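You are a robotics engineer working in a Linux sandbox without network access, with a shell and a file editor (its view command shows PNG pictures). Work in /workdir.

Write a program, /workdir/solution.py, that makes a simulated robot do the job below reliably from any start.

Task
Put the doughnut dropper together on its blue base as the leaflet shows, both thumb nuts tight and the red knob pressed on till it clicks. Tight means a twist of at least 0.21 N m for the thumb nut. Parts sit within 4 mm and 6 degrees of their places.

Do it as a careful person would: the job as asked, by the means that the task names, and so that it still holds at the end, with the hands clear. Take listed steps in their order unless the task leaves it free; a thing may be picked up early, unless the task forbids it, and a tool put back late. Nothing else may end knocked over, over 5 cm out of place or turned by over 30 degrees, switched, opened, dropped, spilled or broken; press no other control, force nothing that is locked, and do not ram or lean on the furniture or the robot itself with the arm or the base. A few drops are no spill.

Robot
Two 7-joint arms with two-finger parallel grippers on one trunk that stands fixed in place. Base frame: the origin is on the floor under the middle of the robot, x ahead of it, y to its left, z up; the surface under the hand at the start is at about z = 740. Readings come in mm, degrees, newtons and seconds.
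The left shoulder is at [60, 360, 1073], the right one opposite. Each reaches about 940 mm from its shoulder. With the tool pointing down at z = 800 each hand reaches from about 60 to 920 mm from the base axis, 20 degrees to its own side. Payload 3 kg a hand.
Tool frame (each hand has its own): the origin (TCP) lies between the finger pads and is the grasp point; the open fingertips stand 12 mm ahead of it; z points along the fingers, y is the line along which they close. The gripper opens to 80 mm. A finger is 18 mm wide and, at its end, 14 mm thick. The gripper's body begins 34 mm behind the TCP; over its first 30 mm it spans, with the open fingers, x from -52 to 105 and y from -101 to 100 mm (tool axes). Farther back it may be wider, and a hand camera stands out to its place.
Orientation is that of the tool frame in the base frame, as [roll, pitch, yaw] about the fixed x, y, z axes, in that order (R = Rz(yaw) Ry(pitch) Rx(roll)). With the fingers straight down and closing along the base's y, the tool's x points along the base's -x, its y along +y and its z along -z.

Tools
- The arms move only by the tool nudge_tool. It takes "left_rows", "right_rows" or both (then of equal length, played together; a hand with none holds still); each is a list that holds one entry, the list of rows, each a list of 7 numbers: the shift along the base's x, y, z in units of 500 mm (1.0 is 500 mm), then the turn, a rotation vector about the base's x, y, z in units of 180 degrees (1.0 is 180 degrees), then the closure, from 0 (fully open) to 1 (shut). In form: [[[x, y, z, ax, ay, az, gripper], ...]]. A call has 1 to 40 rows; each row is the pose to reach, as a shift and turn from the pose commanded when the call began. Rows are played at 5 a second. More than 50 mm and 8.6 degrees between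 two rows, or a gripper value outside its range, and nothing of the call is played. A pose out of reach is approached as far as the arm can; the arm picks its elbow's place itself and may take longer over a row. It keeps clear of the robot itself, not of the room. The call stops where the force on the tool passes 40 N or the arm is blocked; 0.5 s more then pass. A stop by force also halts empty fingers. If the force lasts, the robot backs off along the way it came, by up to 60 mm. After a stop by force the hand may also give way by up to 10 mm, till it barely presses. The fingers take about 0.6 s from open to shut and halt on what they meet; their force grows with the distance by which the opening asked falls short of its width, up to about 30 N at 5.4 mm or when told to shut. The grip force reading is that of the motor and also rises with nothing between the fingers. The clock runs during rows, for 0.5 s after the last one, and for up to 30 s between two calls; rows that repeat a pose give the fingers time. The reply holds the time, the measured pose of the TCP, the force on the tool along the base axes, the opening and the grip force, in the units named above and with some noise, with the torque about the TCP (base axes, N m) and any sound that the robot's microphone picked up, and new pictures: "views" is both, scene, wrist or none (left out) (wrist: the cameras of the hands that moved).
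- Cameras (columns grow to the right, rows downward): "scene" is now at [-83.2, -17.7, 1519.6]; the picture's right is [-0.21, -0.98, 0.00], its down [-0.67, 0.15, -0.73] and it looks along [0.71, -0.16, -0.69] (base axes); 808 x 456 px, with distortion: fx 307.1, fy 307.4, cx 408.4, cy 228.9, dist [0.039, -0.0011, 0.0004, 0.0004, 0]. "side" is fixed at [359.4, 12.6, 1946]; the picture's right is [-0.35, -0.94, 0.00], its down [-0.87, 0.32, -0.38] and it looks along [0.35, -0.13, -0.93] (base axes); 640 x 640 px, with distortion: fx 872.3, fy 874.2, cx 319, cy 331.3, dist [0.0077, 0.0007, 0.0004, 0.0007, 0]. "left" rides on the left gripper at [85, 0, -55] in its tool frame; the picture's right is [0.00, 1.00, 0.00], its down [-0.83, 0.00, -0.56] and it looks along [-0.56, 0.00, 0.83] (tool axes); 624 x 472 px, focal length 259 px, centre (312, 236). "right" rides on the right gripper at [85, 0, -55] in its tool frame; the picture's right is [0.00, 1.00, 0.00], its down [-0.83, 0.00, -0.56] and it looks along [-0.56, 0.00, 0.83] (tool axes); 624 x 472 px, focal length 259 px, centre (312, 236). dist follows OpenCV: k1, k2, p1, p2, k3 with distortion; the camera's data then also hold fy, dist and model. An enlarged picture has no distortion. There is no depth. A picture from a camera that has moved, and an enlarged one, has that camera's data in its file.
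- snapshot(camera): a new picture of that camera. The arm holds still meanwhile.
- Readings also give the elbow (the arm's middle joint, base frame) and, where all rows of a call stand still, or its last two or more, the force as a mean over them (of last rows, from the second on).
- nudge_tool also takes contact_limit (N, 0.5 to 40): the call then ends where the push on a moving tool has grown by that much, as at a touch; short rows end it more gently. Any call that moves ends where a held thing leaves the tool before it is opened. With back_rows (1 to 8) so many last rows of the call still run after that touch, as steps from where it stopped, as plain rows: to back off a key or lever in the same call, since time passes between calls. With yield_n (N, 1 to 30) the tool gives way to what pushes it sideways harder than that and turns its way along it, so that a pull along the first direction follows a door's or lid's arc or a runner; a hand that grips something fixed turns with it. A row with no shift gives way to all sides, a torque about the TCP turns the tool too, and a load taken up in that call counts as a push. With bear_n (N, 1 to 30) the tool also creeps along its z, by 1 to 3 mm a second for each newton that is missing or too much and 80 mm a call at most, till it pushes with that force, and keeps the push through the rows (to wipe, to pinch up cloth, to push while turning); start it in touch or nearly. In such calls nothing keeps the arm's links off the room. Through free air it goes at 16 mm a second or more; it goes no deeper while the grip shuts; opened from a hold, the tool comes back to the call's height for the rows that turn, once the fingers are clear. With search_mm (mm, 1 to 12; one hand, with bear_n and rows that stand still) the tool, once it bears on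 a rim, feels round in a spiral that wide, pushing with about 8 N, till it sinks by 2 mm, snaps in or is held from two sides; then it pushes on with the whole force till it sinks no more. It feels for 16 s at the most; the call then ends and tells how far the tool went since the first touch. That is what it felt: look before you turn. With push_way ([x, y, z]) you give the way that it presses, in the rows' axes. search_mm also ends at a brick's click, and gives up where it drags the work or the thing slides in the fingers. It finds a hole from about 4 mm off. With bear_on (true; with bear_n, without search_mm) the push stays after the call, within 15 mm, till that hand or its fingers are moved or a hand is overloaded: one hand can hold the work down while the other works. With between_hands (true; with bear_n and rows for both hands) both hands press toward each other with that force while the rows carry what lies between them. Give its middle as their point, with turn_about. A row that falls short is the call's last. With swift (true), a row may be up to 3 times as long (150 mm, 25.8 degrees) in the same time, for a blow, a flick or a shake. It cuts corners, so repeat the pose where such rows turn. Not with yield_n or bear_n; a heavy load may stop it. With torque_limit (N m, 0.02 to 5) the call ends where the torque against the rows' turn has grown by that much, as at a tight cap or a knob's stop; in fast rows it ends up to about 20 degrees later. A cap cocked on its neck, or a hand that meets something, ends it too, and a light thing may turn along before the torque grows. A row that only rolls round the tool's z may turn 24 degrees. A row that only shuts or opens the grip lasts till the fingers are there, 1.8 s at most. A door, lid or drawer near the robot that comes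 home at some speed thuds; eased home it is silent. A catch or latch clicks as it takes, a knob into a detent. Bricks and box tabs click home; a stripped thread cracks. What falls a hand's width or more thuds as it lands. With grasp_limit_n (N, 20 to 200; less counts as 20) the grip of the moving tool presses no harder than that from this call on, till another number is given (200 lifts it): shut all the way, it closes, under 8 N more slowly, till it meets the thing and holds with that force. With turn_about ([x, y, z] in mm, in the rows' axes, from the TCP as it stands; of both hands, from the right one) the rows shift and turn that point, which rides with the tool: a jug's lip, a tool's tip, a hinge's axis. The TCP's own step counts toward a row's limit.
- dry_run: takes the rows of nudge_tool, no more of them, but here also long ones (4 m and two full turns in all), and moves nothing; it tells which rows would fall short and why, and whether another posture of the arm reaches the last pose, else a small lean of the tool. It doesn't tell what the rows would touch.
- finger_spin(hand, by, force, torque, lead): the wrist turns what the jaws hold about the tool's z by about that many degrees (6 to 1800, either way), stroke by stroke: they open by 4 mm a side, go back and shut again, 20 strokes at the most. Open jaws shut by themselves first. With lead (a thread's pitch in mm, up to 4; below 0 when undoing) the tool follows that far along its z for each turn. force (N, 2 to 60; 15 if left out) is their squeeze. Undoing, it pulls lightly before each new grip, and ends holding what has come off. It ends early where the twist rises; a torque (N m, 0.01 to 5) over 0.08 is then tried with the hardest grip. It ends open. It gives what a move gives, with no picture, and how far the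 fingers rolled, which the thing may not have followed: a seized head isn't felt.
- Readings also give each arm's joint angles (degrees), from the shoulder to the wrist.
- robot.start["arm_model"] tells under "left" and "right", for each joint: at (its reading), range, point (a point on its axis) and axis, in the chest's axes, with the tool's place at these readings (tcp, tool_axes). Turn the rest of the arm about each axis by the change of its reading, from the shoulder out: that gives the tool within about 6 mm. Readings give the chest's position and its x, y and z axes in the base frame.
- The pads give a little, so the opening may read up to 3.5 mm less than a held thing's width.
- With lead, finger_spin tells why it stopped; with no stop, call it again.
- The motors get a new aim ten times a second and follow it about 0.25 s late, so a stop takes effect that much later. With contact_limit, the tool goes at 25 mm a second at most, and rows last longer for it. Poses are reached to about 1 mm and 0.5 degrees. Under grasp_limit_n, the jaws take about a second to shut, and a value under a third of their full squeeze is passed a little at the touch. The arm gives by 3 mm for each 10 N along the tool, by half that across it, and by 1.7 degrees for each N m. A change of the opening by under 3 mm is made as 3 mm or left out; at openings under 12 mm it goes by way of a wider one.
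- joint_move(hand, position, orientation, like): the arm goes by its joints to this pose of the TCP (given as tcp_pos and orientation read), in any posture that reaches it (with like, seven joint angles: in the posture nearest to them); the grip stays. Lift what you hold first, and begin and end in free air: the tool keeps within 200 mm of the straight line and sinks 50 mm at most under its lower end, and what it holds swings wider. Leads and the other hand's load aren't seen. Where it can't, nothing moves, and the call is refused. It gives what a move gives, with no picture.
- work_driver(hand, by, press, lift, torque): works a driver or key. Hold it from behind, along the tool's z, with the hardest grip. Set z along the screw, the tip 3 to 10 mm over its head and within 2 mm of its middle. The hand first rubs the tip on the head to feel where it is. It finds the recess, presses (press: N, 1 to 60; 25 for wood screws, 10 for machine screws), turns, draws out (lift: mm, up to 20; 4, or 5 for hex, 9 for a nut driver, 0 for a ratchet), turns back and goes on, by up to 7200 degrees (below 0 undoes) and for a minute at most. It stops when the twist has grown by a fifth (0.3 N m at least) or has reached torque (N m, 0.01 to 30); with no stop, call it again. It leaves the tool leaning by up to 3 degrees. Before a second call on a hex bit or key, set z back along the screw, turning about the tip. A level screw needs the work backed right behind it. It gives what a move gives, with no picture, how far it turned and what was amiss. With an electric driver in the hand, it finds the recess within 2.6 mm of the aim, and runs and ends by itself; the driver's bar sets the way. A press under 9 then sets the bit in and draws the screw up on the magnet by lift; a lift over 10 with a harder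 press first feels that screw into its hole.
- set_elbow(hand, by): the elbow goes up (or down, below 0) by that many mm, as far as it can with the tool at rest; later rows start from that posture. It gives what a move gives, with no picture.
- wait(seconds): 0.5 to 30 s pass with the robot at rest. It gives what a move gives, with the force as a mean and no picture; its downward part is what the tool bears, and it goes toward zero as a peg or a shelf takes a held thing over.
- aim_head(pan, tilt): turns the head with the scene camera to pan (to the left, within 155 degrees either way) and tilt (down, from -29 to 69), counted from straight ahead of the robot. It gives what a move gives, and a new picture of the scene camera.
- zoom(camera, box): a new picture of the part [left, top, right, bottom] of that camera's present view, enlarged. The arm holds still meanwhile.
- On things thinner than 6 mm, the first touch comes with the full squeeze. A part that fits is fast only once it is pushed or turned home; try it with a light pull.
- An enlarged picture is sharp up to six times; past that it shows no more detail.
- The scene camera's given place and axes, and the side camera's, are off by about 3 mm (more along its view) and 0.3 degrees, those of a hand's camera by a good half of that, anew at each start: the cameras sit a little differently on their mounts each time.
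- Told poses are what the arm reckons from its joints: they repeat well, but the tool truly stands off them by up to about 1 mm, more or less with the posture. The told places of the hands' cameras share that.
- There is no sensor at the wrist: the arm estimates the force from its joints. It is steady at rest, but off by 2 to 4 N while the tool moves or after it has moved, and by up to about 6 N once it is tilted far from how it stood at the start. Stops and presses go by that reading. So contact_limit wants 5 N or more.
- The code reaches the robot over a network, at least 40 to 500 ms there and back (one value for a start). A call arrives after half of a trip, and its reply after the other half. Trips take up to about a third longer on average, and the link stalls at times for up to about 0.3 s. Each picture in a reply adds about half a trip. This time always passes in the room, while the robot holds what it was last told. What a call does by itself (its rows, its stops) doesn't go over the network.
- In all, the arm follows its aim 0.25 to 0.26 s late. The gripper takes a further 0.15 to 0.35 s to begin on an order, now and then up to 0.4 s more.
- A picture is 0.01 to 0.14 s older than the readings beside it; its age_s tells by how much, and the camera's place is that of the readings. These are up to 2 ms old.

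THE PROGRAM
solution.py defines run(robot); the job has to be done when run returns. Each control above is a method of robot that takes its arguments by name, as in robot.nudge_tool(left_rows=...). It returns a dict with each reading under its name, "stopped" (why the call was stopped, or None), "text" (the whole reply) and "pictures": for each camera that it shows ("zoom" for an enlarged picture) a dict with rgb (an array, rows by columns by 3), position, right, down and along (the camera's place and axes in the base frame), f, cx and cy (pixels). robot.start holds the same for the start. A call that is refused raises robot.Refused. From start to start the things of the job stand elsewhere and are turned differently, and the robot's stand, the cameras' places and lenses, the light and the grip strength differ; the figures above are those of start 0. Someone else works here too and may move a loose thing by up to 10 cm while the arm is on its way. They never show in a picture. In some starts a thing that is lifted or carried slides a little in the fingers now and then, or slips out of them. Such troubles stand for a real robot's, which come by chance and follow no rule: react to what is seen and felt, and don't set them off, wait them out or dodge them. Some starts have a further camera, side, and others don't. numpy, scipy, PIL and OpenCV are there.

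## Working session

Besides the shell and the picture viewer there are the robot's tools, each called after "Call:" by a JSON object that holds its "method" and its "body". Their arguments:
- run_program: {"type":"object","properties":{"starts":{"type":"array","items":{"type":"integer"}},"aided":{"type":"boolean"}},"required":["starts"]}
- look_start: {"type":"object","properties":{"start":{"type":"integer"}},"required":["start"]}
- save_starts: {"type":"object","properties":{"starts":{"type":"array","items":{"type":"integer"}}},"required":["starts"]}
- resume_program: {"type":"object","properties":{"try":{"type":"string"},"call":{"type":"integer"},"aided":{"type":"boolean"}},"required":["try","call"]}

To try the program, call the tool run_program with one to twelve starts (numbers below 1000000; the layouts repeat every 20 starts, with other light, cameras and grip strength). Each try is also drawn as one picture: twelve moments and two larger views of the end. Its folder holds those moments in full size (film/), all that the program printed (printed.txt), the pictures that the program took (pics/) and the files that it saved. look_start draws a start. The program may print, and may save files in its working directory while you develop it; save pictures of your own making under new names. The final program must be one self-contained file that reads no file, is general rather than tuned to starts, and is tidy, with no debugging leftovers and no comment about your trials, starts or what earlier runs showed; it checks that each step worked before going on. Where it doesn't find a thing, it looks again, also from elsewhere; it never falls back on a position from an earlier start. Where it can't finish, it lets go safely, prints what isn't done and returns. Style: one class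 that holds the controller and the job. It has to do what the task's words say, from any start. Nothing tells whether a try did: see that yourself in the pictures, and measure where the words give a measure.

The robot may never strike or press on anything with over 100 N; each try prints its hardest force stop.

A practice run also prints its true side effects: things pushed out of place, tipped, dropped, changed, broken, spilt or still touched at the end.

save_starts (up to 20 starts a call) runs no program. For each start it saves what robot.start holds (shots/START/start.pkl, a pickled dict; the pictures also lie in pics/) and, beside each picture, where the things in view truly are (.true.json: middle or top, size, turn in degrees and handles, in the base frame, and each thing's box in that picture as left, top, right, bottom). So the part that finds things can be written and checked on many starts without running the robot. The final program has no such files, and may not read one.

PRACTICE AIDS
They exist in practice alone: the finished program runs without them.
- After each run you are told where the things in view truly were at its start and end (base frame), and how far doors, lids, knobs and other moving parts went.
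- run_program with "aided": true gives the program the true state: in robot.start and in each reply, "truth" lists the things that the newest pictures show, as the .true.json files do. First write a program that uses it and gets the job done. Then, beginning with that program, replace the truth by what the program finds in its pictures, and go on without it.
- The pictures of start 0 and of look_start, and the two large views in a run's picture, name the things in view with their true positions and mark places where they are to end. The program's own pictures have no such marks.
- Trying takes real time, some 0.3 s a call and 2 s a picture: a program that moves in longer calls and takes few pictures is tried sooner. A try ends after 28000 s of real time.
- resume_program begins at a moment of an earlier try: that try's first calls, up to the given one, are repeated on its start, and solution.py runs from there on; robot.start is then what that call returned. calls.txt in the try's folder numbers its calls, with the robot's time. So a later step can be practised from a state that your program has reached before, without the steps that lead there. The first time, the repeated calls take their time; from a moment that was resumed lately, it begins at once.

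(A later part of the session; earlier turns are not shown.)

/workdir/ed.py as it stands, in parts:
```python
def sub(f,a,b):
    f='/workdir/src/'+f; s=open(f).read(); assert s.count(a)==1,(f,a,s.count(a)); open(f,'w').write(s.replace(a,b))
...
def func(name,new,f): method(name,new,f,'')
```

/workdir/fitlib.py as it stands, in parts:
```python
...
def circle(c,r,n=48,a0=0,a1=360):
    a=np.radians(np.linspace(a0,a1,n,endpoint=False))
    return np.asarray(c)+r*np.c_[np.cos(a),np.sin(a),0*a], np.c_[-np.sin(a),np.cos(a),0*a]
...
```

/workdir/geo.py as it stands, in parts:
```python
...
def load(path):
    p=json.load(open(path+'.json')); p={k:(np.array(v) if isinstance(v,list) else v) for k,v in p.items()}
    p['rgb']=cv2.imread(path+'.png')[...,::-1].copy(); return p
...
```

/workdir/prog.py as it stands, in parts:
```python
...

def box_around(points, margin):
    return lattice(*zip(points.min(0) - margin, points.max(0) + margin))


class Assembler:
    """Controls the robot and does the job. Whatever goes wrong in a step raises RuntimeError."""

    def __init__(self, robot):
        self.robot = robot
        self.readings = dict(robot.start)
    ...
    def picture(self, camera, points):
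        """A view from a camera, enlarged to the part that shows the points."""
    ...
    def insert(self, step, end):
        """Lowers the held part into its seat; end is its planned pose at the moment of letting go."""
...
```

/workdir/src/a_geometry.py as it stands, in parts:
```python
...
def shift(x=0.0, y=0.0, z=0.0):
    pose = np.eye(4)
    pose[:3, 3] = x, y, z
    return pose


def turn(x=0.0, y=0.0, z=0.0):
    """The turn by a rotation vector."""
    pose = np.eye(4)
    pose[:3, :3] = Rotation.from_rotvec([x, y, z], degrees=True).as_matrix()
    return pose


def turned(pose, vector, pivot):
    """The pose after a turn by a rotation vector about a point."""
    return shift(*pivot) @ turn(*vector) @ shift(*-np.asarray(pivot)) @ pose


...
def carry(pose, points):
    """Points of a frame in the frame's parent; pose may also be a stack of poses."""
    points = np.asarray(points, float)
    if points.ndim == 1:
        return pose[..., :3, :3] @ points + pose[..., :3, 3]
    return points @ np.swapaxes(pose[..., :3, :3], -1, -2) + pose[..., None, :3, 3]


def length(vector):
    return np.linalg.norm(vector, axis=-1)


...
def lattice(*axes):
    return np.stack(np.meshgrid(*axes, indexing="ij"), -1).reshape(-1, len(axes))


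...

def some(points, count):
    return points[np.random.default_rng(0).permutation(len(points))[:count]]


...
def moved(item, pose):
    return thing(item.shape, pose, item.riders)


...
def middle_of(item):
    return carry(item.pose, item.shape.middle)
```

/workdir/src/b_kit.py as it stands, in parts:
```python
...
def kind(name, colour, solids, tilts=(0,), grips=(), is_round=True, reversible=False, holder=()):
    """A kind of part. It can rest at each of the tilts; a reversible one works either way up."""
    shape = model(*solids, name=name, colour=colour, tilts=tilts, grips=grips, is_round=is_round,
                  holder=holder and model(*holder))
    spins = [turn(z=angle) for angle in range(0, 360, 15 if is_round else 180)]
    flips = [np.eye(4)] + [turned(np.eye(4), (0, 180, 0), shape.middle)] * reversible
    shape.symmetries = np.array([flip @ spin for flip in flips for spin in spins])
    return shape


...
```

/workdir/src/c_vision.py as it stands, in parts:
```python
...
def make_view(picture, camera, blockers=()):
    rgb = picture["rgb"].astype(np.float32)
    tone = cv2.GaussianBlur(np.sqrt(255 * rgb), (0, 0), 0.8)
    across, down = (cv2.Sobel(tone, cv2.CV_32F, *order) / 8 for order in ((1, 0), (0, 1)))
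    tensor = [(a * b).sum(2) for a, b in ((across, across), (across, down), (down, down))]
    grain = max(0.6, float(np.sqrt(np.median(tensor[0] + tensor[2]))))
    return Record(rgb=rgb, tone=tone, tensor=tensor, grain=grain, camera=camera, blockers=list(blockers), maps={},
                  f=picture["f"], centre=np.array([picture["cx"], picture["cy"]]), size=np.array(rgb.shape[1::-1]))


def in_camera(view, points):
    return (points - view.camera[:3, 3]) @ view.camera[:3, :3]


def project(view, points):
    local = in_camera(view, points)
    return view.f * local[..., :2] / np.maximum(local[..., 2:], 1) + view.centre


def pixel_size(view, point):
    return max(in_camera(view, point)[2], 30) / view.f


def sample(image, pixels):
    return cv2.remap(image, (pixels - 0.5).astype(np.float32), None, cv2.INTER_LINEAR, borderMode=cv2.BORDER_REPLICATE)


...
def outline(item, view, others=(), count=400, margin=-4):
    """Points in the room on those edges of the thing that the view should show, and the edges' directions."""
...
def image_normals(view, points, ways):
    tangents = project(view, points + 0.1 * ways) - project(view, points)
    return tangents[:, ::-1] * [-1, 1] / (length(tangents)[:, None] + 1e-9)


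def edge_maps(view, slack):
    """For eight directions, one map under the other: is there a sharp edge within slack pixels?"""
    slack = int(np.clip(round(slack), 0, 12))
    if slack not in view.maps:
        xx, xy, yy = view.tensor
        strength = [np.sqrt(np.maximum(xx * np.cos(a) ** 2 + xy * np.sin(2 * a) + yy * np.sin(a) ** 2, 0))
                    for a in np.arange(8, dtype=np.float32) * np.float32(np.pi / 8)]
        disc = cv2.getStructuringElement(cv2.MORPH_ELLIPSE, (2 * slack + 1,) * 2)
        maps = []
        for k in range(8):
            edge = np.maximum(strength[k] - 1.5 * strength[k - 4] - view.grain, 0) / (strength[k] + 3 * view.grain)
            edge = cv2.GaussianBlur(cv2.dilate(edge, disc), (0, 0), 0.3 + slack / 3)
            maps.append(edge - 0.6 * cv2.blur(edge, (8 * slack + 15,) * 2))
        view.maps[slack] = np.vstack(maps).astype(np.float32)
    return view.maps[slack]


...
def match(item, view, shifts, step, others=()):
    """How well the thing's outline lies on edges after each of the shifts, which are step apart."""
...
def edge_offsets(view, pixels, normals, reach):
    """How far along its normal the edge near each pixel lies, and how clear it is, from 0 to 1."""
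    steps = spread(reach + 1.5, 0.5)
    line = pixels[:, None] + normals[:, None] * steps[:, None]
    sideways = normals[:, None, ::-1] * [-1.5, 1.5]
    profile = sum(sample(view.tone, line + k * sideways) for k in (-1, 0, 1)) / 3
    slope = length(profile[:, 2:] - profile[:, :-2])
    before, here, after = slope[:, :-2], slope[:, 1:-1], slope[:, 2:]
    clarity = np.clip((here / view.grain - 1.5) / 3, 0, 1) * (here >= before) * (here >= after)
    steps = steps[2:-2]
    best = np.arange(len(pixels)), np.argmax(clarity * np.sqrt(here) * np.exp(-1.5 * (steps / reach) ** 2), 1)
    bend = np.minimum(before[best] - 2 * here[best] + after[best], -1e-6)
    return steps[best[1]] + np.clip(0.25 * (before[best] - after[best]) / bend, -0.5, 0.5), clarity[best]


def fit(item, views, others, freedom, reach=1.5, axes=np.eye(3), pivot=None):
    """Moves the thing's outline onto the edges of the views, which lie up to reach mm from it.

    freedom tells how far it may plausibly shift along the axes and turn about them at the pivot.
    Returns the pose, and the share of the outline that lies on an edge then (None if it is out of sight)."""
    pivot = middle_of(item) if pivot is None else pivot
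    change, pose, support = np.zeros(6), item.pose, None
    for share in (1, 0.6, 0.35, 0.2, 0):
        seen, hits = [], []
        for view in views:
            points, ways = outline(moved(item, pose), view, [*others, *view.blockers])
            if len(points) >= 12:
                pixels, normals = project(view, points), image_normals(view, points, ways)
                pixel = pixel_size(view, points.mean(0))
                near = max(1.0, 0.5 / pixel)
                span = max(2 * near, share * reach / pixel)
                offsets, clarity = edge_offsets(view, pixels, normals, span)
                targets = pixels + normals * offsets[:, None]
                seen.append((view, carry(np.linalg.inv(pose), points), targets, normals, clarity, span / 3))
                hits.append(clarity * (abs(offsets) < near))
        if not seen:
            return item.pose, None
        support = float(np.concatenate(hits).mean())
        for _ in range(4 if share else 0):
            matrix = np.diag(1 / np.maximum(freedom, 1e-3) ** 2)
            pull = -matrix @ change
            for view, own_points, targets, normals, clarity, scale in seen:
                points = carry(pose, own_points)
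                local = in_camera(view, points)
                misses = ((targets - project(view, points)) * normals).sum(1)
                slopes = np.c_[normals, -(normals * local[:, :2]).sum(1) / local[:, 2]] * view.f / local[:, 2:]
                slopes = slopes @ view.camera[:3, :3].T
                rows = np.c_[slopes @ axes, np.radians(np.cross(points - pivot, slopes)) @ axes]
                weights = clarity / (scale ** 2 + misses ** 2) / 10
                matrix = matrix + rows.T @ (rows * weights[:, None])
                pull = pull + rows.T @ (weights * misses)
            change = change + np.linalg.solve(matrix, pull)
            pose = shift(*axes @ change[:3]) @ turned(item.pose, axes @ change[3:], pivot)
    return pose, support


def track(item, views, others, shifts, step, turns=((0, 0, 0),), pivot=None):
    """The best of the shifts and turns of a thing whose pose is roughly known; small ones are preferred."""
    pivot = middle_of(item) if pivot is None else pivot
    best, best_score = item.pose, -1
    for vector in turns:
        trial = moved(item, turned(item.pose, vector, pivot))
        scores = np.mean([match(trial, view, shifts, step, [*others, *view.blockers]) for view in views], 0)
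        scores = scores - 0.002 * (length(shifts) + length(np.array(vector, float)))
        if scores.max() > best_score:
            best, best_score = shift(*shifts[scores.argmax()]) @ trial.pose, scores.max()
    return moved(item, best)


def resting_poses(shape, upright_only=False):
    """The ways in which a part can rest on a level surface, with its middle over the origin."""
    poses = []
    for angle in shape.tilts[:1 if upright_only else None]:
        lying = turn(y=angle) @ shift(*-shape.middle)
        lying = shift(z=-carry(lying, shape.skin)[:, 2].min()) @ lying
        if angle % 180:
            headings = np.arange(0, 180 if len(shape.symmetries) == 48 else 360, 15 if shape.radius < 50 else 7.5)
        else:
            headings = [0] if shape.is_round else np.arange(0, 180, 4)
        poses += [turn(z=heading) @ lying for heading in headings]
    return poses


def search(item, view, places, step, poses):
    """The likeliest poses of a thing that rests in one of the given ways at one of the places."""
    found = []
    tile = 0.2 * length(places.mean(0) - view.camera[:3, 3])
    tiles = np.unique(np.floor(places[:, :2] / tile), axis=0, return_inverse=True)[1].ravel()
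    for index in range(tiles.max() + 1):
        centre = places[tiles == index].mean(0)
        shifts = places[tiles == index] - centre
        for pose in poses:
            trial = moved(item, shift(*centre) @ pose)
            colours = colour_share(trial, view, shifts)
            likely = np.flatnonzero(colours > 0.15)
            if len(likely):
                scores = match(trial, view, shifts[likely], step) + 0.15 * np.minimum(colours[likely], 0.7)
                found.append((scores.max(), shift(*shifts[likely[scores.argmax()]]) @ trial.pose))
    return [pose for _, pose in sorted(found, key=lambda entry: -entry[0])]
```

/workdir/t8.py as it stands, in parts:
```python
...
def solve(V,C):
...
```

```bash
cd /workdir && cat devrun.py dev_solution.py off.py lg.sh ed.py build.sh; nproc; free -g
```

```text
"""dev wrapper: logs calls, fits, truth; saves states for resuming"""
import sys,time,pickle,traceback,os,json
import numpy as np, cv2
import prog
from prog import *
np.set_printoptions(precision=1,suppress=True,linewidth=200)
TN={'base':'dropper base','drip pan':'drip pan','spacer tube':'spacer tube','bridge plate':'bridge plate','thumb nut':'thumb nut','forming sleeve':'forming sleeve','batter hopper':'batter hopper','plunger':'dropper plunger','knob':'plunger knob'}
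SH={s.name:s for s in (BOARD,BASE,PAN,SPACER,BRIDGE,NUT,SLEEVE,HOPPER,PLUNGER,KNOB)}
def drawn(view,things,others=(),col=(0,255,0),text=None,im=None):
    if im is None: im=np.ascontiguousarray(view.rgb[...,::-1].astype(np.uint8))
    for t in things:
        P,_=outline(t,view,[o for o in list(others)+list(view.blockers) if o is not t])
        for u in project(view,P): cv2.circle(im,tuple(np.round((u-.5)*16).astype(int)),13,col,-1,cv2.LINE_AA,4)
    if text: cv2.putText(im,text,(4,14),0,.5,(0,255,255))
    return im
def dump_thing(t): return (getattr(t.shape,'name',None) or next(('H'+k for k,s in SH.items() if s.holder is t.shape),None),t.pose,[dump_thing(r) for r in t.riders],{k:v for k,v in vars(t).items() if k not in('shape','pose','riders')})
def load_thing(d):
    t=thing(SH[d[0]] if d[0] in SH else SH[d[0][1:]].holder,d[1],[load_thing(r) for r in d[2]]); vars(t).update(d[3]); return t
def dump_state(a):
    d={}
    for k,v in vars(a).items():
        if k in('robot','held') or callable(v): continue
        if k in('board','base'): d[k]=dump_thing(v)
        elif k in('loose','holders'): d[k]=[dump_thing(t) for t in v]
        elif k=='readings': d[k]={x:y for x,y in v.items() if x not in('pictures','truth')}
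        else: d[k]=v
    return d
def load_state(a,d):
    for k,v in d.items():
        setattr(a,k,load_thing(v) if k in('board','base') else [load_thing(t) for t in v] if k in('loose','holders') else v)
    a.held=None
def run(robot,resume=None,action=None):
    f=open('out.txt','w',buffering=1); os.makedirs('dbg',exist_ok=True)
    S=Record(n=0,truth={},prev={},depth=0,t0=time.time(),a=None,views=0,quiet=False)
    def log(*x): print(f'[{S.n}]'+' '*S.depth,*x,file=f)
    class Proxy:
        start=robot.start; Refused=robot.Refused
        def __getattr__(s,name):
            def g(**k):
                S.n+=1; r=getattr(robot,name)(**k)
                extra=[x for x in r['text'].split('\n') if not x.startswith(('left_','right_','clock','chest','head pan','right joints allow','left joints allow'))]
                h='left' if 'left_rows' in k or k.get('hand')=='left' else 'right'
                if name not in('zoom','snapshot') and h+'_tcp_pos' in r:
                    ex=' | '.join(extra).replace('the force on the tool changed by as much as was asked','TOUCH').replace("; the commanded pose now lies on the row's line, as far along as the tool got",'')
                    log('   .',name[:11],h[0],len(k[h+'_rows'][0]) if h+'_rows' in k else '',{x:y for x,y in k.items() if 'rows' not in x and x!='hand'} or '','t',r['clock'],np.array(r[h+'_tcp_pos']),'o',r[h+'_opening'],'F',r[h+'_force'],'q',np.round(r[h+'_joint angles']).astype(int),'elb',np.round(r[h+'_elbow']).astype(int),ex)
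                if r.get('truth'):
                    T={}
                    for t in r['truth']: T.setdefault(t['name'],[]).append(t)
                    S.truth=T
                    for n,ts in T.items():
                        for t in ts:
                            old=S.prev.get(n,[])
                            if old and len(old)>=len(ts) and min(np.linalg.norm(np.subtract(t['centre'],o['centre'])) for o in old)>3 and not(S.a.held and TN[S.a.held.part.shape.name]==n): log('   TRUTH moved',n,t['centre'],'yaw',t['yaw'],'tilt',t['tilt'])
                        if len(ts)>=len(S.prev.get(n,[])): S.prev[n]=ts
                return r
            return g
    ofit=prog.fit; oview=prog.make_view
    def mview(p,c,b=()):
        v=oview(p,c,b); v.n=S.n; v.best=-1
        pickle.dump(dict(rgb=cv2.imencode('.png',p['rgb'])[1],f=p['f'],cx=p['cx'],cy=p['cy'],camera=c,truth=S.truth,state={k:x for k,x in dump_state(S.a).items() if k not in('cameras','arms')},held=S.a.held and (S.a.held.hand,S.a.held.part.shape.name,S.a.held.pose),blockers=[x.pose for x in b]),open(f'dbg/{S.n:03d}.pkl','wb'))
        return v
    def lfit(item,views,others,*a,**k):
        pose,sup=ofit(item,views,others,*a,**k); name=getattr(item.shape,'name','pads'); m=carry(pose,item.shape.middle)
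        ts=S.truth.get(TN.get(name),[]); e=''
        if ts:
            t=min(ts,key=lambda t:np.linalg.norm(m-t['centre'])); e=f"err {m-t['centre']} ttilt {t['tilt']}"
        if not(S.quiet and (not sup or sup<.6)): log('   fit',name,[v.n for v in views],'sup',sup and round(sup,2),m,'tilt',round(float(tilt(pose)),1),'d',m-middle_of(item),e)
        for v in views:
            if sup and sup>.3 or not hasattr(v,'im'):
                v.im=drawn(v,[moved(item,pose)],others,(0,255,0) if sup and sup>SEEN else (0,0,255),None if hasattr(v,'im') else f'{v.n} {name} {sup and round(sup,2)}',getattr(v,'im',None)); cv2.imwrite(f'dbg/{v.n:03d}.jpg',v.im)
        return pose,sup
    prog.fit=lfit; prog.make_view=mview
    if resume:
        d=pickle.load(open(resume,'rb')); Proxy.start=dict(pickle.load(open('/workdir/shots/0/start.pkl','rb'))); S.n=d.pop('n')
    a=S.a=Assembler(Proxy())
    if resume: load_state(a,d)
    def wrap(name):
        o=getattr(a,name)
        def g(*x,**k):
            if name in('mount','survey','tighten','prepare','recover') and not a.held: pickle.dump(dict(dump_state(a),n=S.n),open(f'dbg/state{S.n:03d}.st','wb'))
            log(name,*[getattr(getattr(y,'shape',None),'name','') if not isinstance(y,str) else y for y in x[:2]],f'(real {time.time()-S.t0:.0f}s)'); S.depth+=1; S.quiet=name=='survey'
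            before=a.held and a.held.pose
            try: r=o(*x,**k)
            except RuntimeError as e:
                if not hasattr(e,'seen'): e.seen=1; log('TROUBLE',e)
                raise
            finally: S.depth-=1; S.quiet=False
            if name=='plan':
                t0,t1=r.start@r.grip.pose,r.end@r.grip.pose; ang=lambda t:(round(float(np.degrees(np.arctan2(t[1,1],t[0,1])))-90),round(float(tilt(t@DOWN))))
                log('  ->',r.hand,'final' if r.final else 'STAGE','cost',round(r.cost,2),'yaw/lean',ang(t0),ang(t1),t0[:3,3],t1[:3,3])
            if name=='follow_held': log('  -> held change',(a.held.pose-before)[:3,3],turn_between(before,a.held.pose))
            if name=='calibrate': log('  ->',np.round((a.mounts[x[0]]-CAMERA_MOUNT)[:3,3],2).tolist())
            return r
        setattr(a,name,g)
    for n in 'calibrate survey measure_base mount plan take insert set_down check tighten follow_held press prepare recover find inspect sweep'.split():
        if hasattr(a,n): wrap(n)
    try:
        if action: action(a,log)
        else: a.run()
        log('END real',round(time.time()-S.t0))
    except Exception: log('CRASH',traceback.format_exc()); print('CRASH')
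    finally: prog.fit=ofit; prog.make_view=oview
import sys; sys.path.insert(0,'/workdir')
import devrun
def run(robot): devrun.run(robot)
"""offline helpers"""
import pickle,time,sys,glob
import numpy as np, cv2
import prog, devrun
from prog import *
from devrun import drawn,load_state,load_thing,SH,TN
from mont import mont
class Fake:
    start=pickle.load(open('/workdir/shots/0/start.pkl','rb'))
    class Refused(Exception): pass
def ld(run,n):
    d=pickle.load(open(glob.glob(f'/workdir/runs/{run}*/dbg/{n:03d}.pkl')[0],'rb'))
    a=Assembler(Fake()); load_state(a,d['state'])
    v=make_view(dict(rgb=cv2.imdecode(d['rgb'],1),f=d['f'],cx=d['cx'],cy=d['cy']),d['camera'])
    v.truth=d['truth']; v.a=a; v.d=d; v.hand=None
    for h in HANDS:
        if d['blockers'] and np.allclose(d['blockers'][0],a.tool(h)): v.blockers=[thing(fingers(a.opening(h)),a.tool(h))]; v.hand=h
    return v
def show(ims,cols=2,w=None,out='/workdir/tmp/a.png'): mont(ims,out,cols,w)
# usage: lg.sh run [from [to]] [all]
f=$(ls -d /workdir/runs/$1*/ | head -1)out.txt
awk -v a=${2:-0} -v b=${3:-99999} '{n=substr($1,2)+0; if($1!~/^\[/ || (n>=a&&n<=b)) print}' $f | if [ -z "$4" ]; then grep -vE "^\[[0-9]+\] +\. (nudge_tool .*\] $)|^\[[0-9]+\] +(plan|follow_held|take|insert|check) "; else cat; fi | sed -E 's/ elb \[[^]]*\]//; s/ +/ /g; s/\[ /[/g' | cut -c1-230
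def sub(f,a,b):
    f='/workdir/src/'+f; s=open(f).read(); assert s.count(a)==1,(f,a,s.count(a)); open(f,'w').write(s.replace(a,b))
def method(name,new,f='e_job.py',indent='    '):
    """replace a def (with its body) by new text; new='' deletes"""
    import re
    f='/workdir/src/'+f; s=open(f).read()
    m=re.search(r'^'+indent+r'def '+name+r'\(.*?(?=^'+indent+r'(def |# ----|@)|^[^\s]|\Z)',s,re.S|re.M); assert m,name
    tail=m[0][len(m[0].rstrip('\n')):]
    open(f,'w').write(s[:m.start()]+(new.strip('\n')+tail if new else '')+s[m.end():])
def func(name,new,f): method(name,new,f,'')
cd /workdir; cat src/*.py > prog.py
2
               total        used        free      shared  buff/cache   available
Mem:               3           0           3           0           0           3
Swap:              0           0           0
```

```bash
cd /workdir && ls runs/019_start12 && tail -30 runs/019_start12/out.txt | cut -c1-260; grep -h "finger_spin" runs/019_start12/out.txt | sed -E 's/q \[.*\] //' | cut -c1-400 | head -8; tail -25 runs/019_start12/printed.txt | cut -c1-250
```

```text
calls.txt
dbg
film
film.png
out.txt
pics
printed.txt
solution.py
[269]     -> held change [ 1.1  0.1 -1.6] [-0.1 -0.3  0. ]
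[269]  plan knob knob (real 1036s)
[269]    -> right final cost 0.03 yaw/lean (-30, 0) (29, 0) [ 796.2 -359.   814.6] [ 770.3 -122.7  992.9]
[269]  insert knob  (real 1037s)
[270]      . nudge_tool r 19  t 910.1 [ 770.7 -122.9 1039.4] o 30.8 F [1.1, 1.0, -0.8] q [ 25  41 -10  64   7  76 -14] elb [ 309 -260 1259] 
[271]      fit base [271] sup 0.72 [ 763.7 -124.6  808.6] tilt 0.0 d [-0.   0.3 -0.4] err [-1.3 -0.6  1.6] ttilt 0
[272]      fit base [272] sup 0.77 [ 763.9 -124.8  808.6] tilt 0.0 d [ 0.1 -0.2  0. ] err [-1.1 -0.8  1.6] ttilt 0
[272]   follow_held (real 1043s)
[273]       fit knob [273] sup 0.76 [ 769.  -123.8 1035.2] tilt 0.6 d [-0.1 -0.1  0.1] err [-1.  -0.8  1.2] ttilt 0
[273]     -> held change [ 0.1 -0.  -0.1] [ 0.1 -0.4  0. ]
[274]      . nudge_tool r 5  t 913.9 [ 770.2 -123.2 1008.1] o 30.8 F [0.1, -0.3, -1.3] q [ 25  41 -10  67   7  72 -14] elb [ 310 -258 1256] 
[275]      . nudge_tool r 3  t 915.3 [ 770.3 -123.2 1008.2] o 30.8 F [0.2, -0.4, -1.2] q [ 25  42 -10  66   7  73 -14] elb [ 312 -258 1254] 
[276]      . nudge_tool r 3  t 916.7 [ 770.8 -124.2 1007.4] o 30.8 F [-0.1, -1.0, -1.3] q [ 25  42 -10  66   7  72 -14] elb [ 312 -259 1254] 
[277]      . nudge_tool r 4 {'contact_limit': 7} t 918.5 [ 770.9 -123.   995.2] o 30.8 F [1.8, -1.9, 0.4] q [ 25  42 -10  67   7  71 -14] elb [ 314 -258 1251] stopped in row 4 (right hand): TOUCH
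[278]      . nudge_tool r 2  t 920.0 [ 770.9 -123.   995.1] o 44.8 F [1.7, -1.8, 0.1] q [ 25  42 -10  67   7  71 -14] elb [ 314 -258 1251] 
[279]      . nudge_tool r 3  t 921.4 [ 771.1 -123.2 1019.8] o 44.8 F [1.7, -2.2, -1.8] q [ 25  42 -10  65   7  74 -14] elb [ 312 -259 1255] 
[279]  check right knob (real 1052s)
[280]      . nudge_tool r 5  t 923.4 [ 770.6 -123.2 1064.4] o 79.8 F [1.5, -2.2, -1.9] q [ 24  41 -10  60   6  80 -14] elb [ 310 -262 1259] 
[281]      fit knob [281] sup 0.67 [ 769.9 -123.7  990. ] tilt 0.4 d [ 0.1 -0.2 -0.2] err [-0.1  0.3  0. ] ttilt 1
[281] press (real 1054s)
[282]     . nudge_tool r 3  t 926.1 [ 770.4 -123.4 1045.9] o 0.0 F [-0.1, -1.5, 0.3] q [ 24  41 -10  62   7  78 -14] elb [ 311 -262 1258] 
[283]     . nudge_tool r 1 {'contact_limit': 7} t 927.1 [ 770.4 -124.4 1044.8] o 0.0 F [-0.1, -1.4, -0.4] q [ 24  41 -10  62   7  77 -14] elb [ 311 -262 1258] 
[284]     . nudge_tool r 5 {'contact_limit': 7} t 928.8 [ 769.4 -123.5 1019.6] o 0.0 F [-1.5, -1.8, -1.2] q [ 24  41  -9  66   7  74 -14] elb [ 311 -261 1257] 
[285]     . nudge_tool r 18 {'contact_limit': 16} t 931.4 [ 770.3 -123.6 1015. ] o 0.0 F [0.2, -1.0, -0.8] q [ 24  42  -9  66   7  73 -14] elb [ 312 -261 1255] heard: snap | stopped in row 9 (right hand): TOUCH
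[286]     . nudge_tool r 2  t 932.5 [ 770.4 -123.5 1020.5] o 0.0 F [-0.6, -1.2, -1.1] q [ 24  41  -9  65   7  74 -14] elb [ 312 -261 1256] 
[287]     . nudge_tool r 2  t 933.7 [ 770.4 -123.4 1020.2] o 0.0 F [-0.6, -1.1, -1.1] q [ 24  41  -9  65   7  74 -14] elb [ 312 -261 1256] 
[288]     . nudge_tool r 3  t 935.0 [ 769.8 -123.4 1044.9] o 0.0 F [0.3, -1.1, -3.3] q [ 24  41  -9  63   6  77 -14] elb [ 310 -263 1259] 
[289]    . nudge_tool r 11  t 938.1 [ 650.2 -269.9 1140.6] o 0.0 F [-0.3, -1.7, -2.0] q [ 24   7 -16 100   2  74   7] elb [ 176 -334 1377] 
[290]    . joint_move r  {'position': [440.2, -360.1, 1139.7736753010045], 'orientation': [179.99999999999997, 0.0, -90.00000000000003], 'like': [-0.009079456994402253, -32.26769319217764, 0.0, 139.90424390233673, 0.0032538466362735945, 72.36520723610187, -90.
[290] END real 1065
[142]     . finger_spin r  {'by': 1800, 'lead': 1.25, 'torque': 0.3} t 375.3 [766.1 -45.1 864. ] o 41.9 F [1.4, -2.4, -2.2] fingers rolled: 1030.0 | strokes: 7
[143]     . finger_spin r  {'by': 1800, 'lead': 1.25, 'torque': 0.3} t 438.4 [765.8 -44.5 860.9] o 41.9 F [3.6, -1.8, -1.2] fingers rolled: 900.0 | strokes: 6
[144]     . finger_spin r  {'by': 1800, 'lead': 1.25, 'torque': 0.3} t 483.6 [765.9 -44.4 860.7] o 41.9 F [0.7, -1.5, -1.5] fingers rolled: 312.0 | strokes: 5 | stopped: the twist at the wrist rose to the torque asked for
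[176]     . finger_spin r  {'by': 1800, 'lead': 1.25, 'torque': 0.3} t 605.6 [ 763.8 -203.9  864.3] o 41.9 F [1.4, 0.1, -1.3] fingers rolled: 1040.0 | strokes: 7
[177]     . finger_spin r  {'by': 1800, 'lead': 1.25, 'torque': 0.3} t 668.6 [ 763.5 -204.4  861.7] o 41.8 F [1.2, -1.2, -1.5] fingers rolled: 890.0 | strokes: 6
[178]     . finger_spin r  {'by': 1800, 'lead': 1.25, 'torque': 0.3} t 716.3 [ 763.6 -204.4  860.6] o 42.1 F [0.8, -0.3, 0.2] fingers rolled: 375.0 | strokes: 5 | stopped: the twist at the wrist rose to the torque asked for
thumb nut: it slipped out of the fingers
knob: it slipped out of the fingers
```

```bash
cd /workdir && bash lg.sh 019_start12 186 269 | grep -vE "nudge_tool" | cut -c1-200 | head -70; /usr/bin/env python3 - <<'E'
import pickle,glob
for s in (0,9,11,12,13,14,16,18,19):
    fs=sorted(glob.glob(f'/workdir/runs/019_start{s}/dbg/*.pkl'))
    T={}
    for f in fs[-8:]:
        T.update(pickle.load(open(f,'rb'))['truth'])
    import numpy as np
    b=np.array(T['dropper base'][0]['centre'])
    print(s,[(n[:6],(np.array(T[n][0]['centre'])-b)[:2].round(1).tolist(),T[n][0]['tilt']) for n in ('drip pan','bridge plate','forming sleeve','batter hopper','dropper plunger','plunger knob') if n in T])
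E
```

```text
[186] . joint_move r {'position': [650.2, -270.1, 1139.7736753010045], 'orientation': [180.0, 1.2722218725854067e-14, 180.0], 'like': [22.86416265367188, 6.634281244933893, -15.0, 100.26557004920546, 
[188] fit forming sleeve [188] sup 0.91 [797.8 -294.5 774.1] tilt 0.0 d [0.4 -0.6 1.2] err [-0.2 0.5 0.1] ttilt 0
[188] -> right final cost 0.13 yaw/lean (-270, 0) (29, 0) [797.8 -294.5 798. ] [764.8 -123.8 858. ]
[194] fit forming sleeve [194] sup 0.89 [796.7 -294.3 819.1] tilt 0.7 d [0. 0.2 0.1] err [-0.3 0.7 0.1] ttilt 0
[194] -> held change [-0.4 0.1 -0.1] [-0.4 -0.6 -0. ]
[194] -> right final cost 0.72 yaw/lean (-270, 1) (44, 1) [796.6 -294.5 842.3] [764.8 -123.8 857.4]
[196] fit base [196] sup 0.87 [764.5 -124.2 809.1] tilt 0.0 d [0.1 -0. 0.3] err [-0.5 -0.2 2.1] ttilt 0
[197] fit forming sleeve [197] sup 0.93 [765.7 -124.2 901.8] tilt 0.2 d [-0. -0.1 -0. ] err [0.7 -0.2 0.8] ttilt 0
[197] -> held change [0.1 -0.1 0. ] [0.1 0.2 0. ]
[204] fit forming sleeve [204] sup 0.9 [765.5 -123.9 834.3] tilt 0.1 d [-0.4 -0.1 -0. ] err [0.5 0.1 0.3] ttilt 0
[204] mount batter hopper (real 920s)
[204] -> left final cost 1.25 yaw/lean (-45, 10) (-91, 10) [804.1 93.9 831.9] [712.5 -122.3 924.7]
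[206] . joint_move r {'position': [440.2, -360.1, 1139.7736753010045], 'orientation': [179.99999999999997, 0.0, -90.00000000000003], 'like': [-0.009079456994402253, -32.26769319217764, 0.0, 139.904243
[207] . joint_move l {'position': [650.2, 269.9, 1139.7736753010045], 'orientation': [180.0, 1.2722218725854067e-14, 180.0], 'like': [22.859600674930906, 6.6302564828259385, -15.0, 100.26874507224194,
[209] fit batter hopper [209] sup 0.88 [843.1 129.5 795.2] tilt 0.0 d [0. -0.3 0.7] err [0.1 -0.5 0.2] ttilt 0
[209] -> left final cost 1.25 yaw/lean (-45, 10) (-91, 10) [805.1 92.5 832.6] [712.5 -122.3 924.7]
[215] fit batter hopper [215] sup 0.88 [841.8 129.2 838.5] tilt 0.9 d [-0.5 -0.3 -0.2] err [-0.2 0.2 -0.5] ttilt 1
[215] -> held change [0.3 -1. 0.1] [0.6 0.2 -0.1]
[215] -> left final cost 0.82 yaw/lean (-45, 10) (-91, 10) [804.6 92.8 876.8] [712.7 -122.2 925.2]
[217] fit base [217] sup 0.89 [763.7 -124.7 809.2] tilt 0.0 d [0.2 -0.5 0.1] err [-1.3 -0.7 2.2] ttilt 0
[218] fit batter hopper [218] sup 0.81 [765.2 -123.9 935.6] tilt 0.3 d [-0.2 0. -0.3] err [-0.8 -0.9 -0.4] ttilt 0
[218] -> held change [0.1 -0.5 0.3] [0.3 0.1 -0. ]
[226] fit batter hopper [226] sup 0.88 [765.7 -124.3 886.9] tilt 0.2 d [-0.1 0.1 0.5] err [-0.3 -0.3 -0.1] ttilt 0
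[226] mount plunger (real 960s)
[226] -> right final cost 0.32 yaw/lean (-90, 0) (-1, 0) [824.3 -452.7 912.4] [765.8 -124.5 972.8]
[228] . joint_move l {'position': [440.2, 359.9, 1139.7736753010045], 'orientation': [-179.99999999999997, 0.0, 90.00000000000003], 'like': [-0.005761600320553095, -32.273303445537756, 0.0, 139.906617
[229] . joint_move r {'position': [650.2, -270.1, 1139.7736753010045], 'orientation': [180.0, 1.2722218725854067e-14, 180.0], 'like': [22.86416265367188, 6.634281244933893, -15.0, 100.26557004920546, 
[232] fit plunger [232] sup 0.89 [820.5 -450.6 838.9] tilt 0.0 d [0.2 0.1 0.5] err [-0.5 -0.6 -0.1] ttilt 0
[232] -> right final cost 0.28 yaw/lean (-91, 0) (-1, 0) [820.5 -450.6 912.9] [765.8 -124.5 972.8]
[238] fit plunger [238] sup 0.82 [820.6 -450.8 884.4] tilt 0.0 d [-0.1 0.1 0.1] err [-0.4 -0.8 0.4] ttilt 0
[238] -> held change [0.1 0.9 -1.1] [-0. -0. 0.]
[238] -> right final cost 0.09 yaw/lean (-91, 0) (-1, 0) [819.7 -451.1 956.1] [766. -124.5 971.6]
[240] fit base [240] sup 0.83 [763.6 -124.6 808.9] tilt 0.0 d [-0.2 0.1 -0.3] err [-1.4 -0.6 1.9] ttilt 0
[241] fit plunger [241] sup 0.57 [763.7 -125. 982.7] tilt 1.5 d [-0.3 -0.4 0.1] err [-1.3 -0. -0.3] ttilt 1
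[241] -> held change [-0.9 -0.7 1.8] [0.2 -1.7 -0. ]
[248] fit plunger [248] sup 0.58 [767.8 -124.3 899.1] tilt 0.5 d [0.1 -0. -0.4] err [-0.2 -0.3 1.1] ttilt 1
[248] mount knob (real 996s)
[248] -> right final cost 0.07 yaw/lean (-15, 0) (29, 0) [798.1 -376.7 770.3] [768.5 -124.3 993.5]
[250] fit knob [250] sup 0.73 [796.9 -374.8 765.7] tilt 0.0 d [-0.2 -0.2 0.4] err [-0.1 0.2 -0.3] ttilt 0
[250] -> right final cost 0.05 yaw/lean (0, 0) (29, 0) [796.9 -374.8 770.7] [768.5 -124.3 993.5]
[256] fit knob [256] sup 0.76 [795.6 -374.2 811.3] tilt 0.5 d [-0.2 -0.1 0.3] err [-1.4 -0.2 0.3] ttilt 0
[256] -> held change [1.2 0. -1.3] [-0.4 0.1 -0. ]
[256] -> right final cost 0.02 yaw/lean (0, 0) (29, 0) [797.2 -374.1 814.1] [768.8 -124. 992.7]
[257] TROUBLE it slipped out of the fingers
[257] recover (real 1014s)
[257] survey (real 1014s)
[259] . joint_move r {'position': [440.2, -360.1, 1139.7736753010045], 'orientation': [179.99999999999997, 0.0, -90.00000000000003], 'like': [-0.009079456994402253, -32.26769319217764, 0.0, 139.904243
[260] fit base [260] sup 0.89 [763.8 -124. 809. ] tilt 0.0 d [1.9 0.6 0. ] err [-1.2 0. 2. ] ttilt 0
[260] fit knob [260] sup 0.87 [795.2 -359.2 765.8] tilt 0.0 d [1.2 -1.1 0.1] err [1.2 -1.2 -0.2] ttilt 0
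[260] mount knob (real 1018s)
[260] -> right final cost 0.08 yaw/lean (45, 0) (29, 0) [795.2 -359.2 770.8] [768.7 -123.6 993.6]
[261] . joint_move r {'position': [650.2, -270.1, 1139.7736753010045], 'orientation': [180.0, 1.2722218725854067e-14, 180.0], 'like': [22.86416265367188, 6.634281244933893, -15.0, 100.26557004920546, 
[263] fit knob [263] sup 0.75 [794.7 -357.9 766.1] tilt 0.0 d [-0.5 -0.7 0.3] err [0.7 0.1 0.1] ttilt 0
[263] -> right final cost 0.1 yaw/lean (-30, 0) (29, 0) [794.7 -357.9 771.1] [768.7 -123.6 993.6]
[269] fit knob [269] sup 0.72 [793.5 -357.4 811.8] tilt 0.1 d [0.7 -0.4 -0.4] err [-0.5 0.6 0.8] ttilt 0
[269] -> held change [1.1 0.1 -1.6] [-0.1 -0.3 0. ]
[269] -> right final cost 0.03 yaw/lean (-30, 0) (29, 0) [796.2 -359. 814.6] [770.3 -122.7 992.9]
0 [('drip p', [-1.0, 0.0], 0), ('bridge', [0.0, 1.0], 0), ('formin', [-1.0, 1.0], 0), ('batter', [-1.0, 1.0], 0), ('droppe', [0.0, 2.0], 0), ('plunge', [0.0, 2.0], 0)]
9 [('drip p', [0.0, -1.0], 0), ('bridge', [0.0, -1.0], 0), ('formin', [0.0, 0.0], 0), ('batter', [2.0, -1.0], 0), ('droppe', [2.0, 0.0], 0), ('plunge', [3.0, 0.0], 0)]
11 [('drip p', [1.0, -1.0], 0), ('bridge', [0.0, 0.0], 0), ('formin', [1.0, 0.0], 0), ('batter', [1.0, -1.0], 0), ('droppe', [1.0, 0.0], 0), ('plunge', [2.0, 0.0], 0)]
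12 [('drip p', [0.0, -1.0], 0), ('bridge', [0.0, 0.0], 0), ('formin', [0.0, 0.0], 0), ('batter', [1.0, 0.0], 0), ('droppe', [3.0, 0.0], 1), ('plunge', [5.0, 0.0], 1)]
13 [('drip p', [-1.0, -1.0], 0), ('bridge', [-1.0, -1.0], 0), ('formin', [-1.0, 0.0], 0), ('batter', [-1.0, 0.0], 0), ('droppe', [-1.0, 1.0], 0), ('plunge', [-2.0, 1.0], 0)]
14 [('drip p', [0.0, 0.0], 0), ('bridge', [0.0, 0.0], 0), ('formin', [0.0, 0.0], 0), ('batter', [2.0, 0.0], 0), ('droppe', [2.0, 0.0], 1), ('plunge', [3.0, 1.0], 1)]
16 [('drip p', [0.0, 1.0], 0), ('bridge', [0.0, 1.0], 0), ('formin', [1.0, 0.0], 0), ('batter', [2.0, 0.0], 0), ('droppe', [2.0, 1.0], 0), ('plunge', [3.0, 0.0], 0)]
18 [('drip p', [1.0, 0.0], 0), ('bridge', [0.0, 1.0], 0), ('formin', [0.0, 0.0], 0), ('batter', [1.0, 0.0], 0), ('droppe', [2.0, 1.0], 0), ('plunge', [2.0, 1.0], 0)]
19 [('drip p', [0.0, 0.0], 0), ('bridge', [0.0, 0.0], 0), ('formin', [1.0, 0.0], 0), ('batter', [1.0, 0.0], 0), ('droppe', [1.0, 1.0], 0), ('plunge', [1.0, 1.0], 0)]
```

```bash
cd /workdir && cp -r src tmp/src_v19 && cat > tmp/e1.py <<'E'
import sys; sys.path.insert(0,'/workdir')
from ed import *
V='c_vision.py'
sub(V,"""    return Record(rgb=rgb, tone=tone, tensor=tensor, grain=grain, camera=camera, blockers=list(blockers), maps={},
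                  f=picture["f"], centre=np.array([picture["cx"], picture["cy"]]), size=np.array(rgb.shape[1::-1]))""",
"""    return Record(rgb=rgb, tone=tone, tensor=tensor, grain=grain, maps={}, unexplained=np.ones_like(tensor[0]),
                  camera=camera, blockers=list(blockers), f=picture["f"],
                  centre=np.array([picture["cx"], picture["cy"]]), size=np.array(rgb.shape[1::-1]))""")
sub(V,"edge = cv2.GaussianBlur(cv2.dilate(edge, disc), (0, 0), 0.3 + slack / 3)","edge = cv2.GaussianBlur(cv2.dilate(edge * view.unexplained, disc), (0, 0), 0.3 + slack / 3)")
sub(V,"""* (here >= before) * (here >= after)
""","""* (here >= before) * (here >= after)
    clarity = clarity * sample(view.unexplained, line[:, 2:-2])
""")
func('fit','''
def fit(item, views, others, freedom, reach=1.5, axes=np.eye(3), pivot=None):
    """Moves the thing's outline onto the edges of the views, which lie up to reach mm from it.

    freedom tells how far it may plausibly shift along the axes and turn about them at the pivot.
    Returns the pose and its support: the share of the visible outline that lies on an edge then."""
    pivot = middle_of(item) if pivot is None else pivot
    change, pose = np.zeros(6), item.pose
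    for share in (1, 0.6, 0.35, 0.2, 0):
        seen, hits = [], []
        for view in views:
            points, ways = outline(moved(item, pose), view, [*others, *view.blockers])
            if len(points) >= 12:
                pixels, normals = project(view, points), image_normals(view, points, ways)
                pixel = pixel_size(view, points.mean(0))
                near = max(1.0, 0.5 / pixel)
                span = max(2 * near, share * reach / pixel)
                offsets, clarity = edge_offsets(view, pixels, normals, span)
                targets = pixels + normals * offsets[:, None]
                seen.append((view, carry(np.linalg.inv(pose), points), targets, normals, clarity, span / 3))
                hits.extend(clarity * (abs(offsets) < near))
        if not seen:
            return item.pose, 0.0
        for _ in range(4 if share else 0):
            matrix = np.diag(1 / np.maximum(freedom, 1e-3) ** 2)
            pull = -matrix @ change
            for view, own_points, targets, normals, clarity, scale in seen:
                points = carry(pose, own_points)
                local = in_camera(view, points)
                misses = ((targets - project(view, points)) * normals).sum(1)
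                slopes = np.c_[normals, -(normals * local[:, :2]).sum(1) / local[:, 2]] * view.f / local[:, 2:]
                slopes = slopes @ view.camera[:3, :3].T
                rows = np.c_[slopes @ axes, np.radians(np.cross(points - pivot, slopes)) @ axes]
                weights = clarity / (scale ** 2 + misses ** 2) / 10
                matrix = matrix + rows.T @ (rows * weights[:, None])
                pull = pull + rows.T @ (weights * misses)
            change = change + np.linalg.solve(matrix, pull)
            pose = shift(*axes @ change[:3]) @ turned(item.pose, axes @ change[3:], pivot)
    in_the_open = sum(len(outline(moved(item, pose), view, view.blockers)[0]) for view in views)
    return pose, float(sum(hits) / max(len(hits), in_the_open / 2))


def best_fit(item, poses, views, others, freedom, **options):
    """The best of the fits that begin at each of the poses."""
    fits = [fit(moved(item, pose), views, others, freedom, **options) for pose in poses]
    return max(fits, key=lambda result: result[1], default=(item.pose, 0.0))


def ranked(scored):
    return [entry for _, entry in sorted(scored, key=lambda pair: -pair[0])]
''',V)
func('track','''
def track(item, views, others, shifts, step, turns=((0, 0, 0),), pivot=None):
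    """Poses near that of a thing, the likeliest first: each of the turns with its best shift."""
    pivot, turns = middle_of(item) if pivot is None else pivot, np.array(turns, float)
    shift_costs, turn_costs = (0.03 * length(changes) / (length(changes).max() + 1) for changes in (shifts, turns))
    found = []
    for vector, cost in zip(turns, turn_costs):
        trial = moved(item, turned(item.pose, vector, pivot))
        scores = np.mean([match(trial, view, shifts, step, [*others, *view.blockers]) for view in views], 0) - shift_costs
        found.append((scores.max() - cost, shift(*shifts[scores.argmax()]) @ trial.pose))
    return ranked(found)


def explain(view, items, others):
    """The view without the edges that these things account for."""
    unexplained = view.unexplained.copy()
    for item in items:
        rest = without(others, item)
        pose, support = fit(item, [view], rest, [1.5] * 3 + [0.3] * 3, reach=3)
        points = outline(moved(item, pose) if support > 0.3 else item, view, [*rest, *view.blockers], count=4000)[0]
        width = int(2.5 + 0.6 / pixel_size(view, middle_of(item)))
        for pixel in project(view, points).astype(int).tolist():
            cv2.circle(unexplained, pixel, width, 0, -1)
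    return Record(**{**vars(view), "maps": {}, "unexplained": unexplained})
''',V)
sub(V,"    return [pose for _, pose in sorted(found, key=lambda entry: -entry[0])]","    return ranked(found)")
func('resting_poses','''
def resting_poses(shape, tilts, gap=8):
    """The ways in which a part rests on a level surface at these tilts, with its middle over the origin.

    From one heading to the next, its ends move by about gap mm."""
    poses = []
    for angle in tilts:
        lying = turn(y=angle) @ shift(*-shape.middle)
        lying = shift(z=-carry(lying, shape.skin)[:, 2].min()) @ lying
        arc = 360 if angle % 180 and not shape.reversible else 180
        count = 1 if shape.is_round and not angle % 180 else int(np.radians(arc) * max(shape.radius, 30) / gap) + 1
        poses += [turn(z=heading) @ lying for heading in (np.arange(count) - count // 2) * arc / count]
    return poses
''',V)
sub('b_kit.py',"""is_round=is_round,
                  holder=""","""is_round=is_round,
                  reversible=reversible, holder=""")
sub('a_geometry.py','''def some(points, count):''','''def box_around(points, margin):
    return lattice(*zip(points.min(0) - margin, points.max(0) + margin))


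def without(items, item):
    return [other for other in items if other is not item]


def some(points, count):''')
E
python3 tmp/e1.py; grep -h "fit pads" runs/01[89]*/out.txt | awk '{print $6}' | sort -n | head -5; grep -h "finger_spin" runs/019*/out.txt | grep stopped | sed -E 's/.*(fingers rolled)/\1/' | sort | uniq | head -30
```

```text
sup
sup
sup
sup
sup
fingers rolled: 12.0 | strokes: 2 | stopped: the twist at the wrist rose to the torque asked for
fingers rolled: 234.0 | strokes: 5 | stopped: the twist at the wrist rose to the torque asked for
fingers rolled: 235.0 | strokes: 5 | stopped: the twist at the wrist rose to the torque asked for
fingers rolled: 269.0 | strokes: 4 | stopped: the twist at the wrist rose to the torque asked for
fingers rolled: 286.0 | strokes: 4 | stopped: the twist at the wrist rose to the torque asked for
fingers rolled: 298.0 | strokes: 4 | stopped: the twist at the wrist rose to the torque asked for
fingers rolled: 307.0 | strokes: 5 | stopped: the twist at the wrist rose to the torque asked for
fingers rolled: 312.0 | strokes: 5 | stopped: the twist at the wrist rose to the torque asked for
fingers rolled: 353.0 | strokes: 6 | stopped: the twist at the wrist rose to the torque asked for
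fingers rolled: 375.0 | strokes: 5 | stopped: the twist at the wrist rose to the torque asked for
fingers rolled: 388.0 | strokes: 5 | stopped: the twist at the wrist rose to the torque asked for
fingers rolled: 39.0 | strokes: 2 | stopped: the twist at the wrist rose to the torque asked for
fingers rolled: 397.0 | strokes: 5 | stopped: the twist at the wrist rose to the torque asked for
fingers rolled: 427.0 | strokes: 7 | stopped: the twist at the wrist rose to the torque asked for
fingers rolled: 488.0 | strokes: 7 | stopped: the twist at the wrist rose to the torque asked for
fingers rolled: 752.0 | strokes: 8 | stopped: the twist at the wrist rose to the torque asked for
fingers rolled: 797.0 | strokes: 7 | stopped: the twist at the wrist rose to the torque asked for
```

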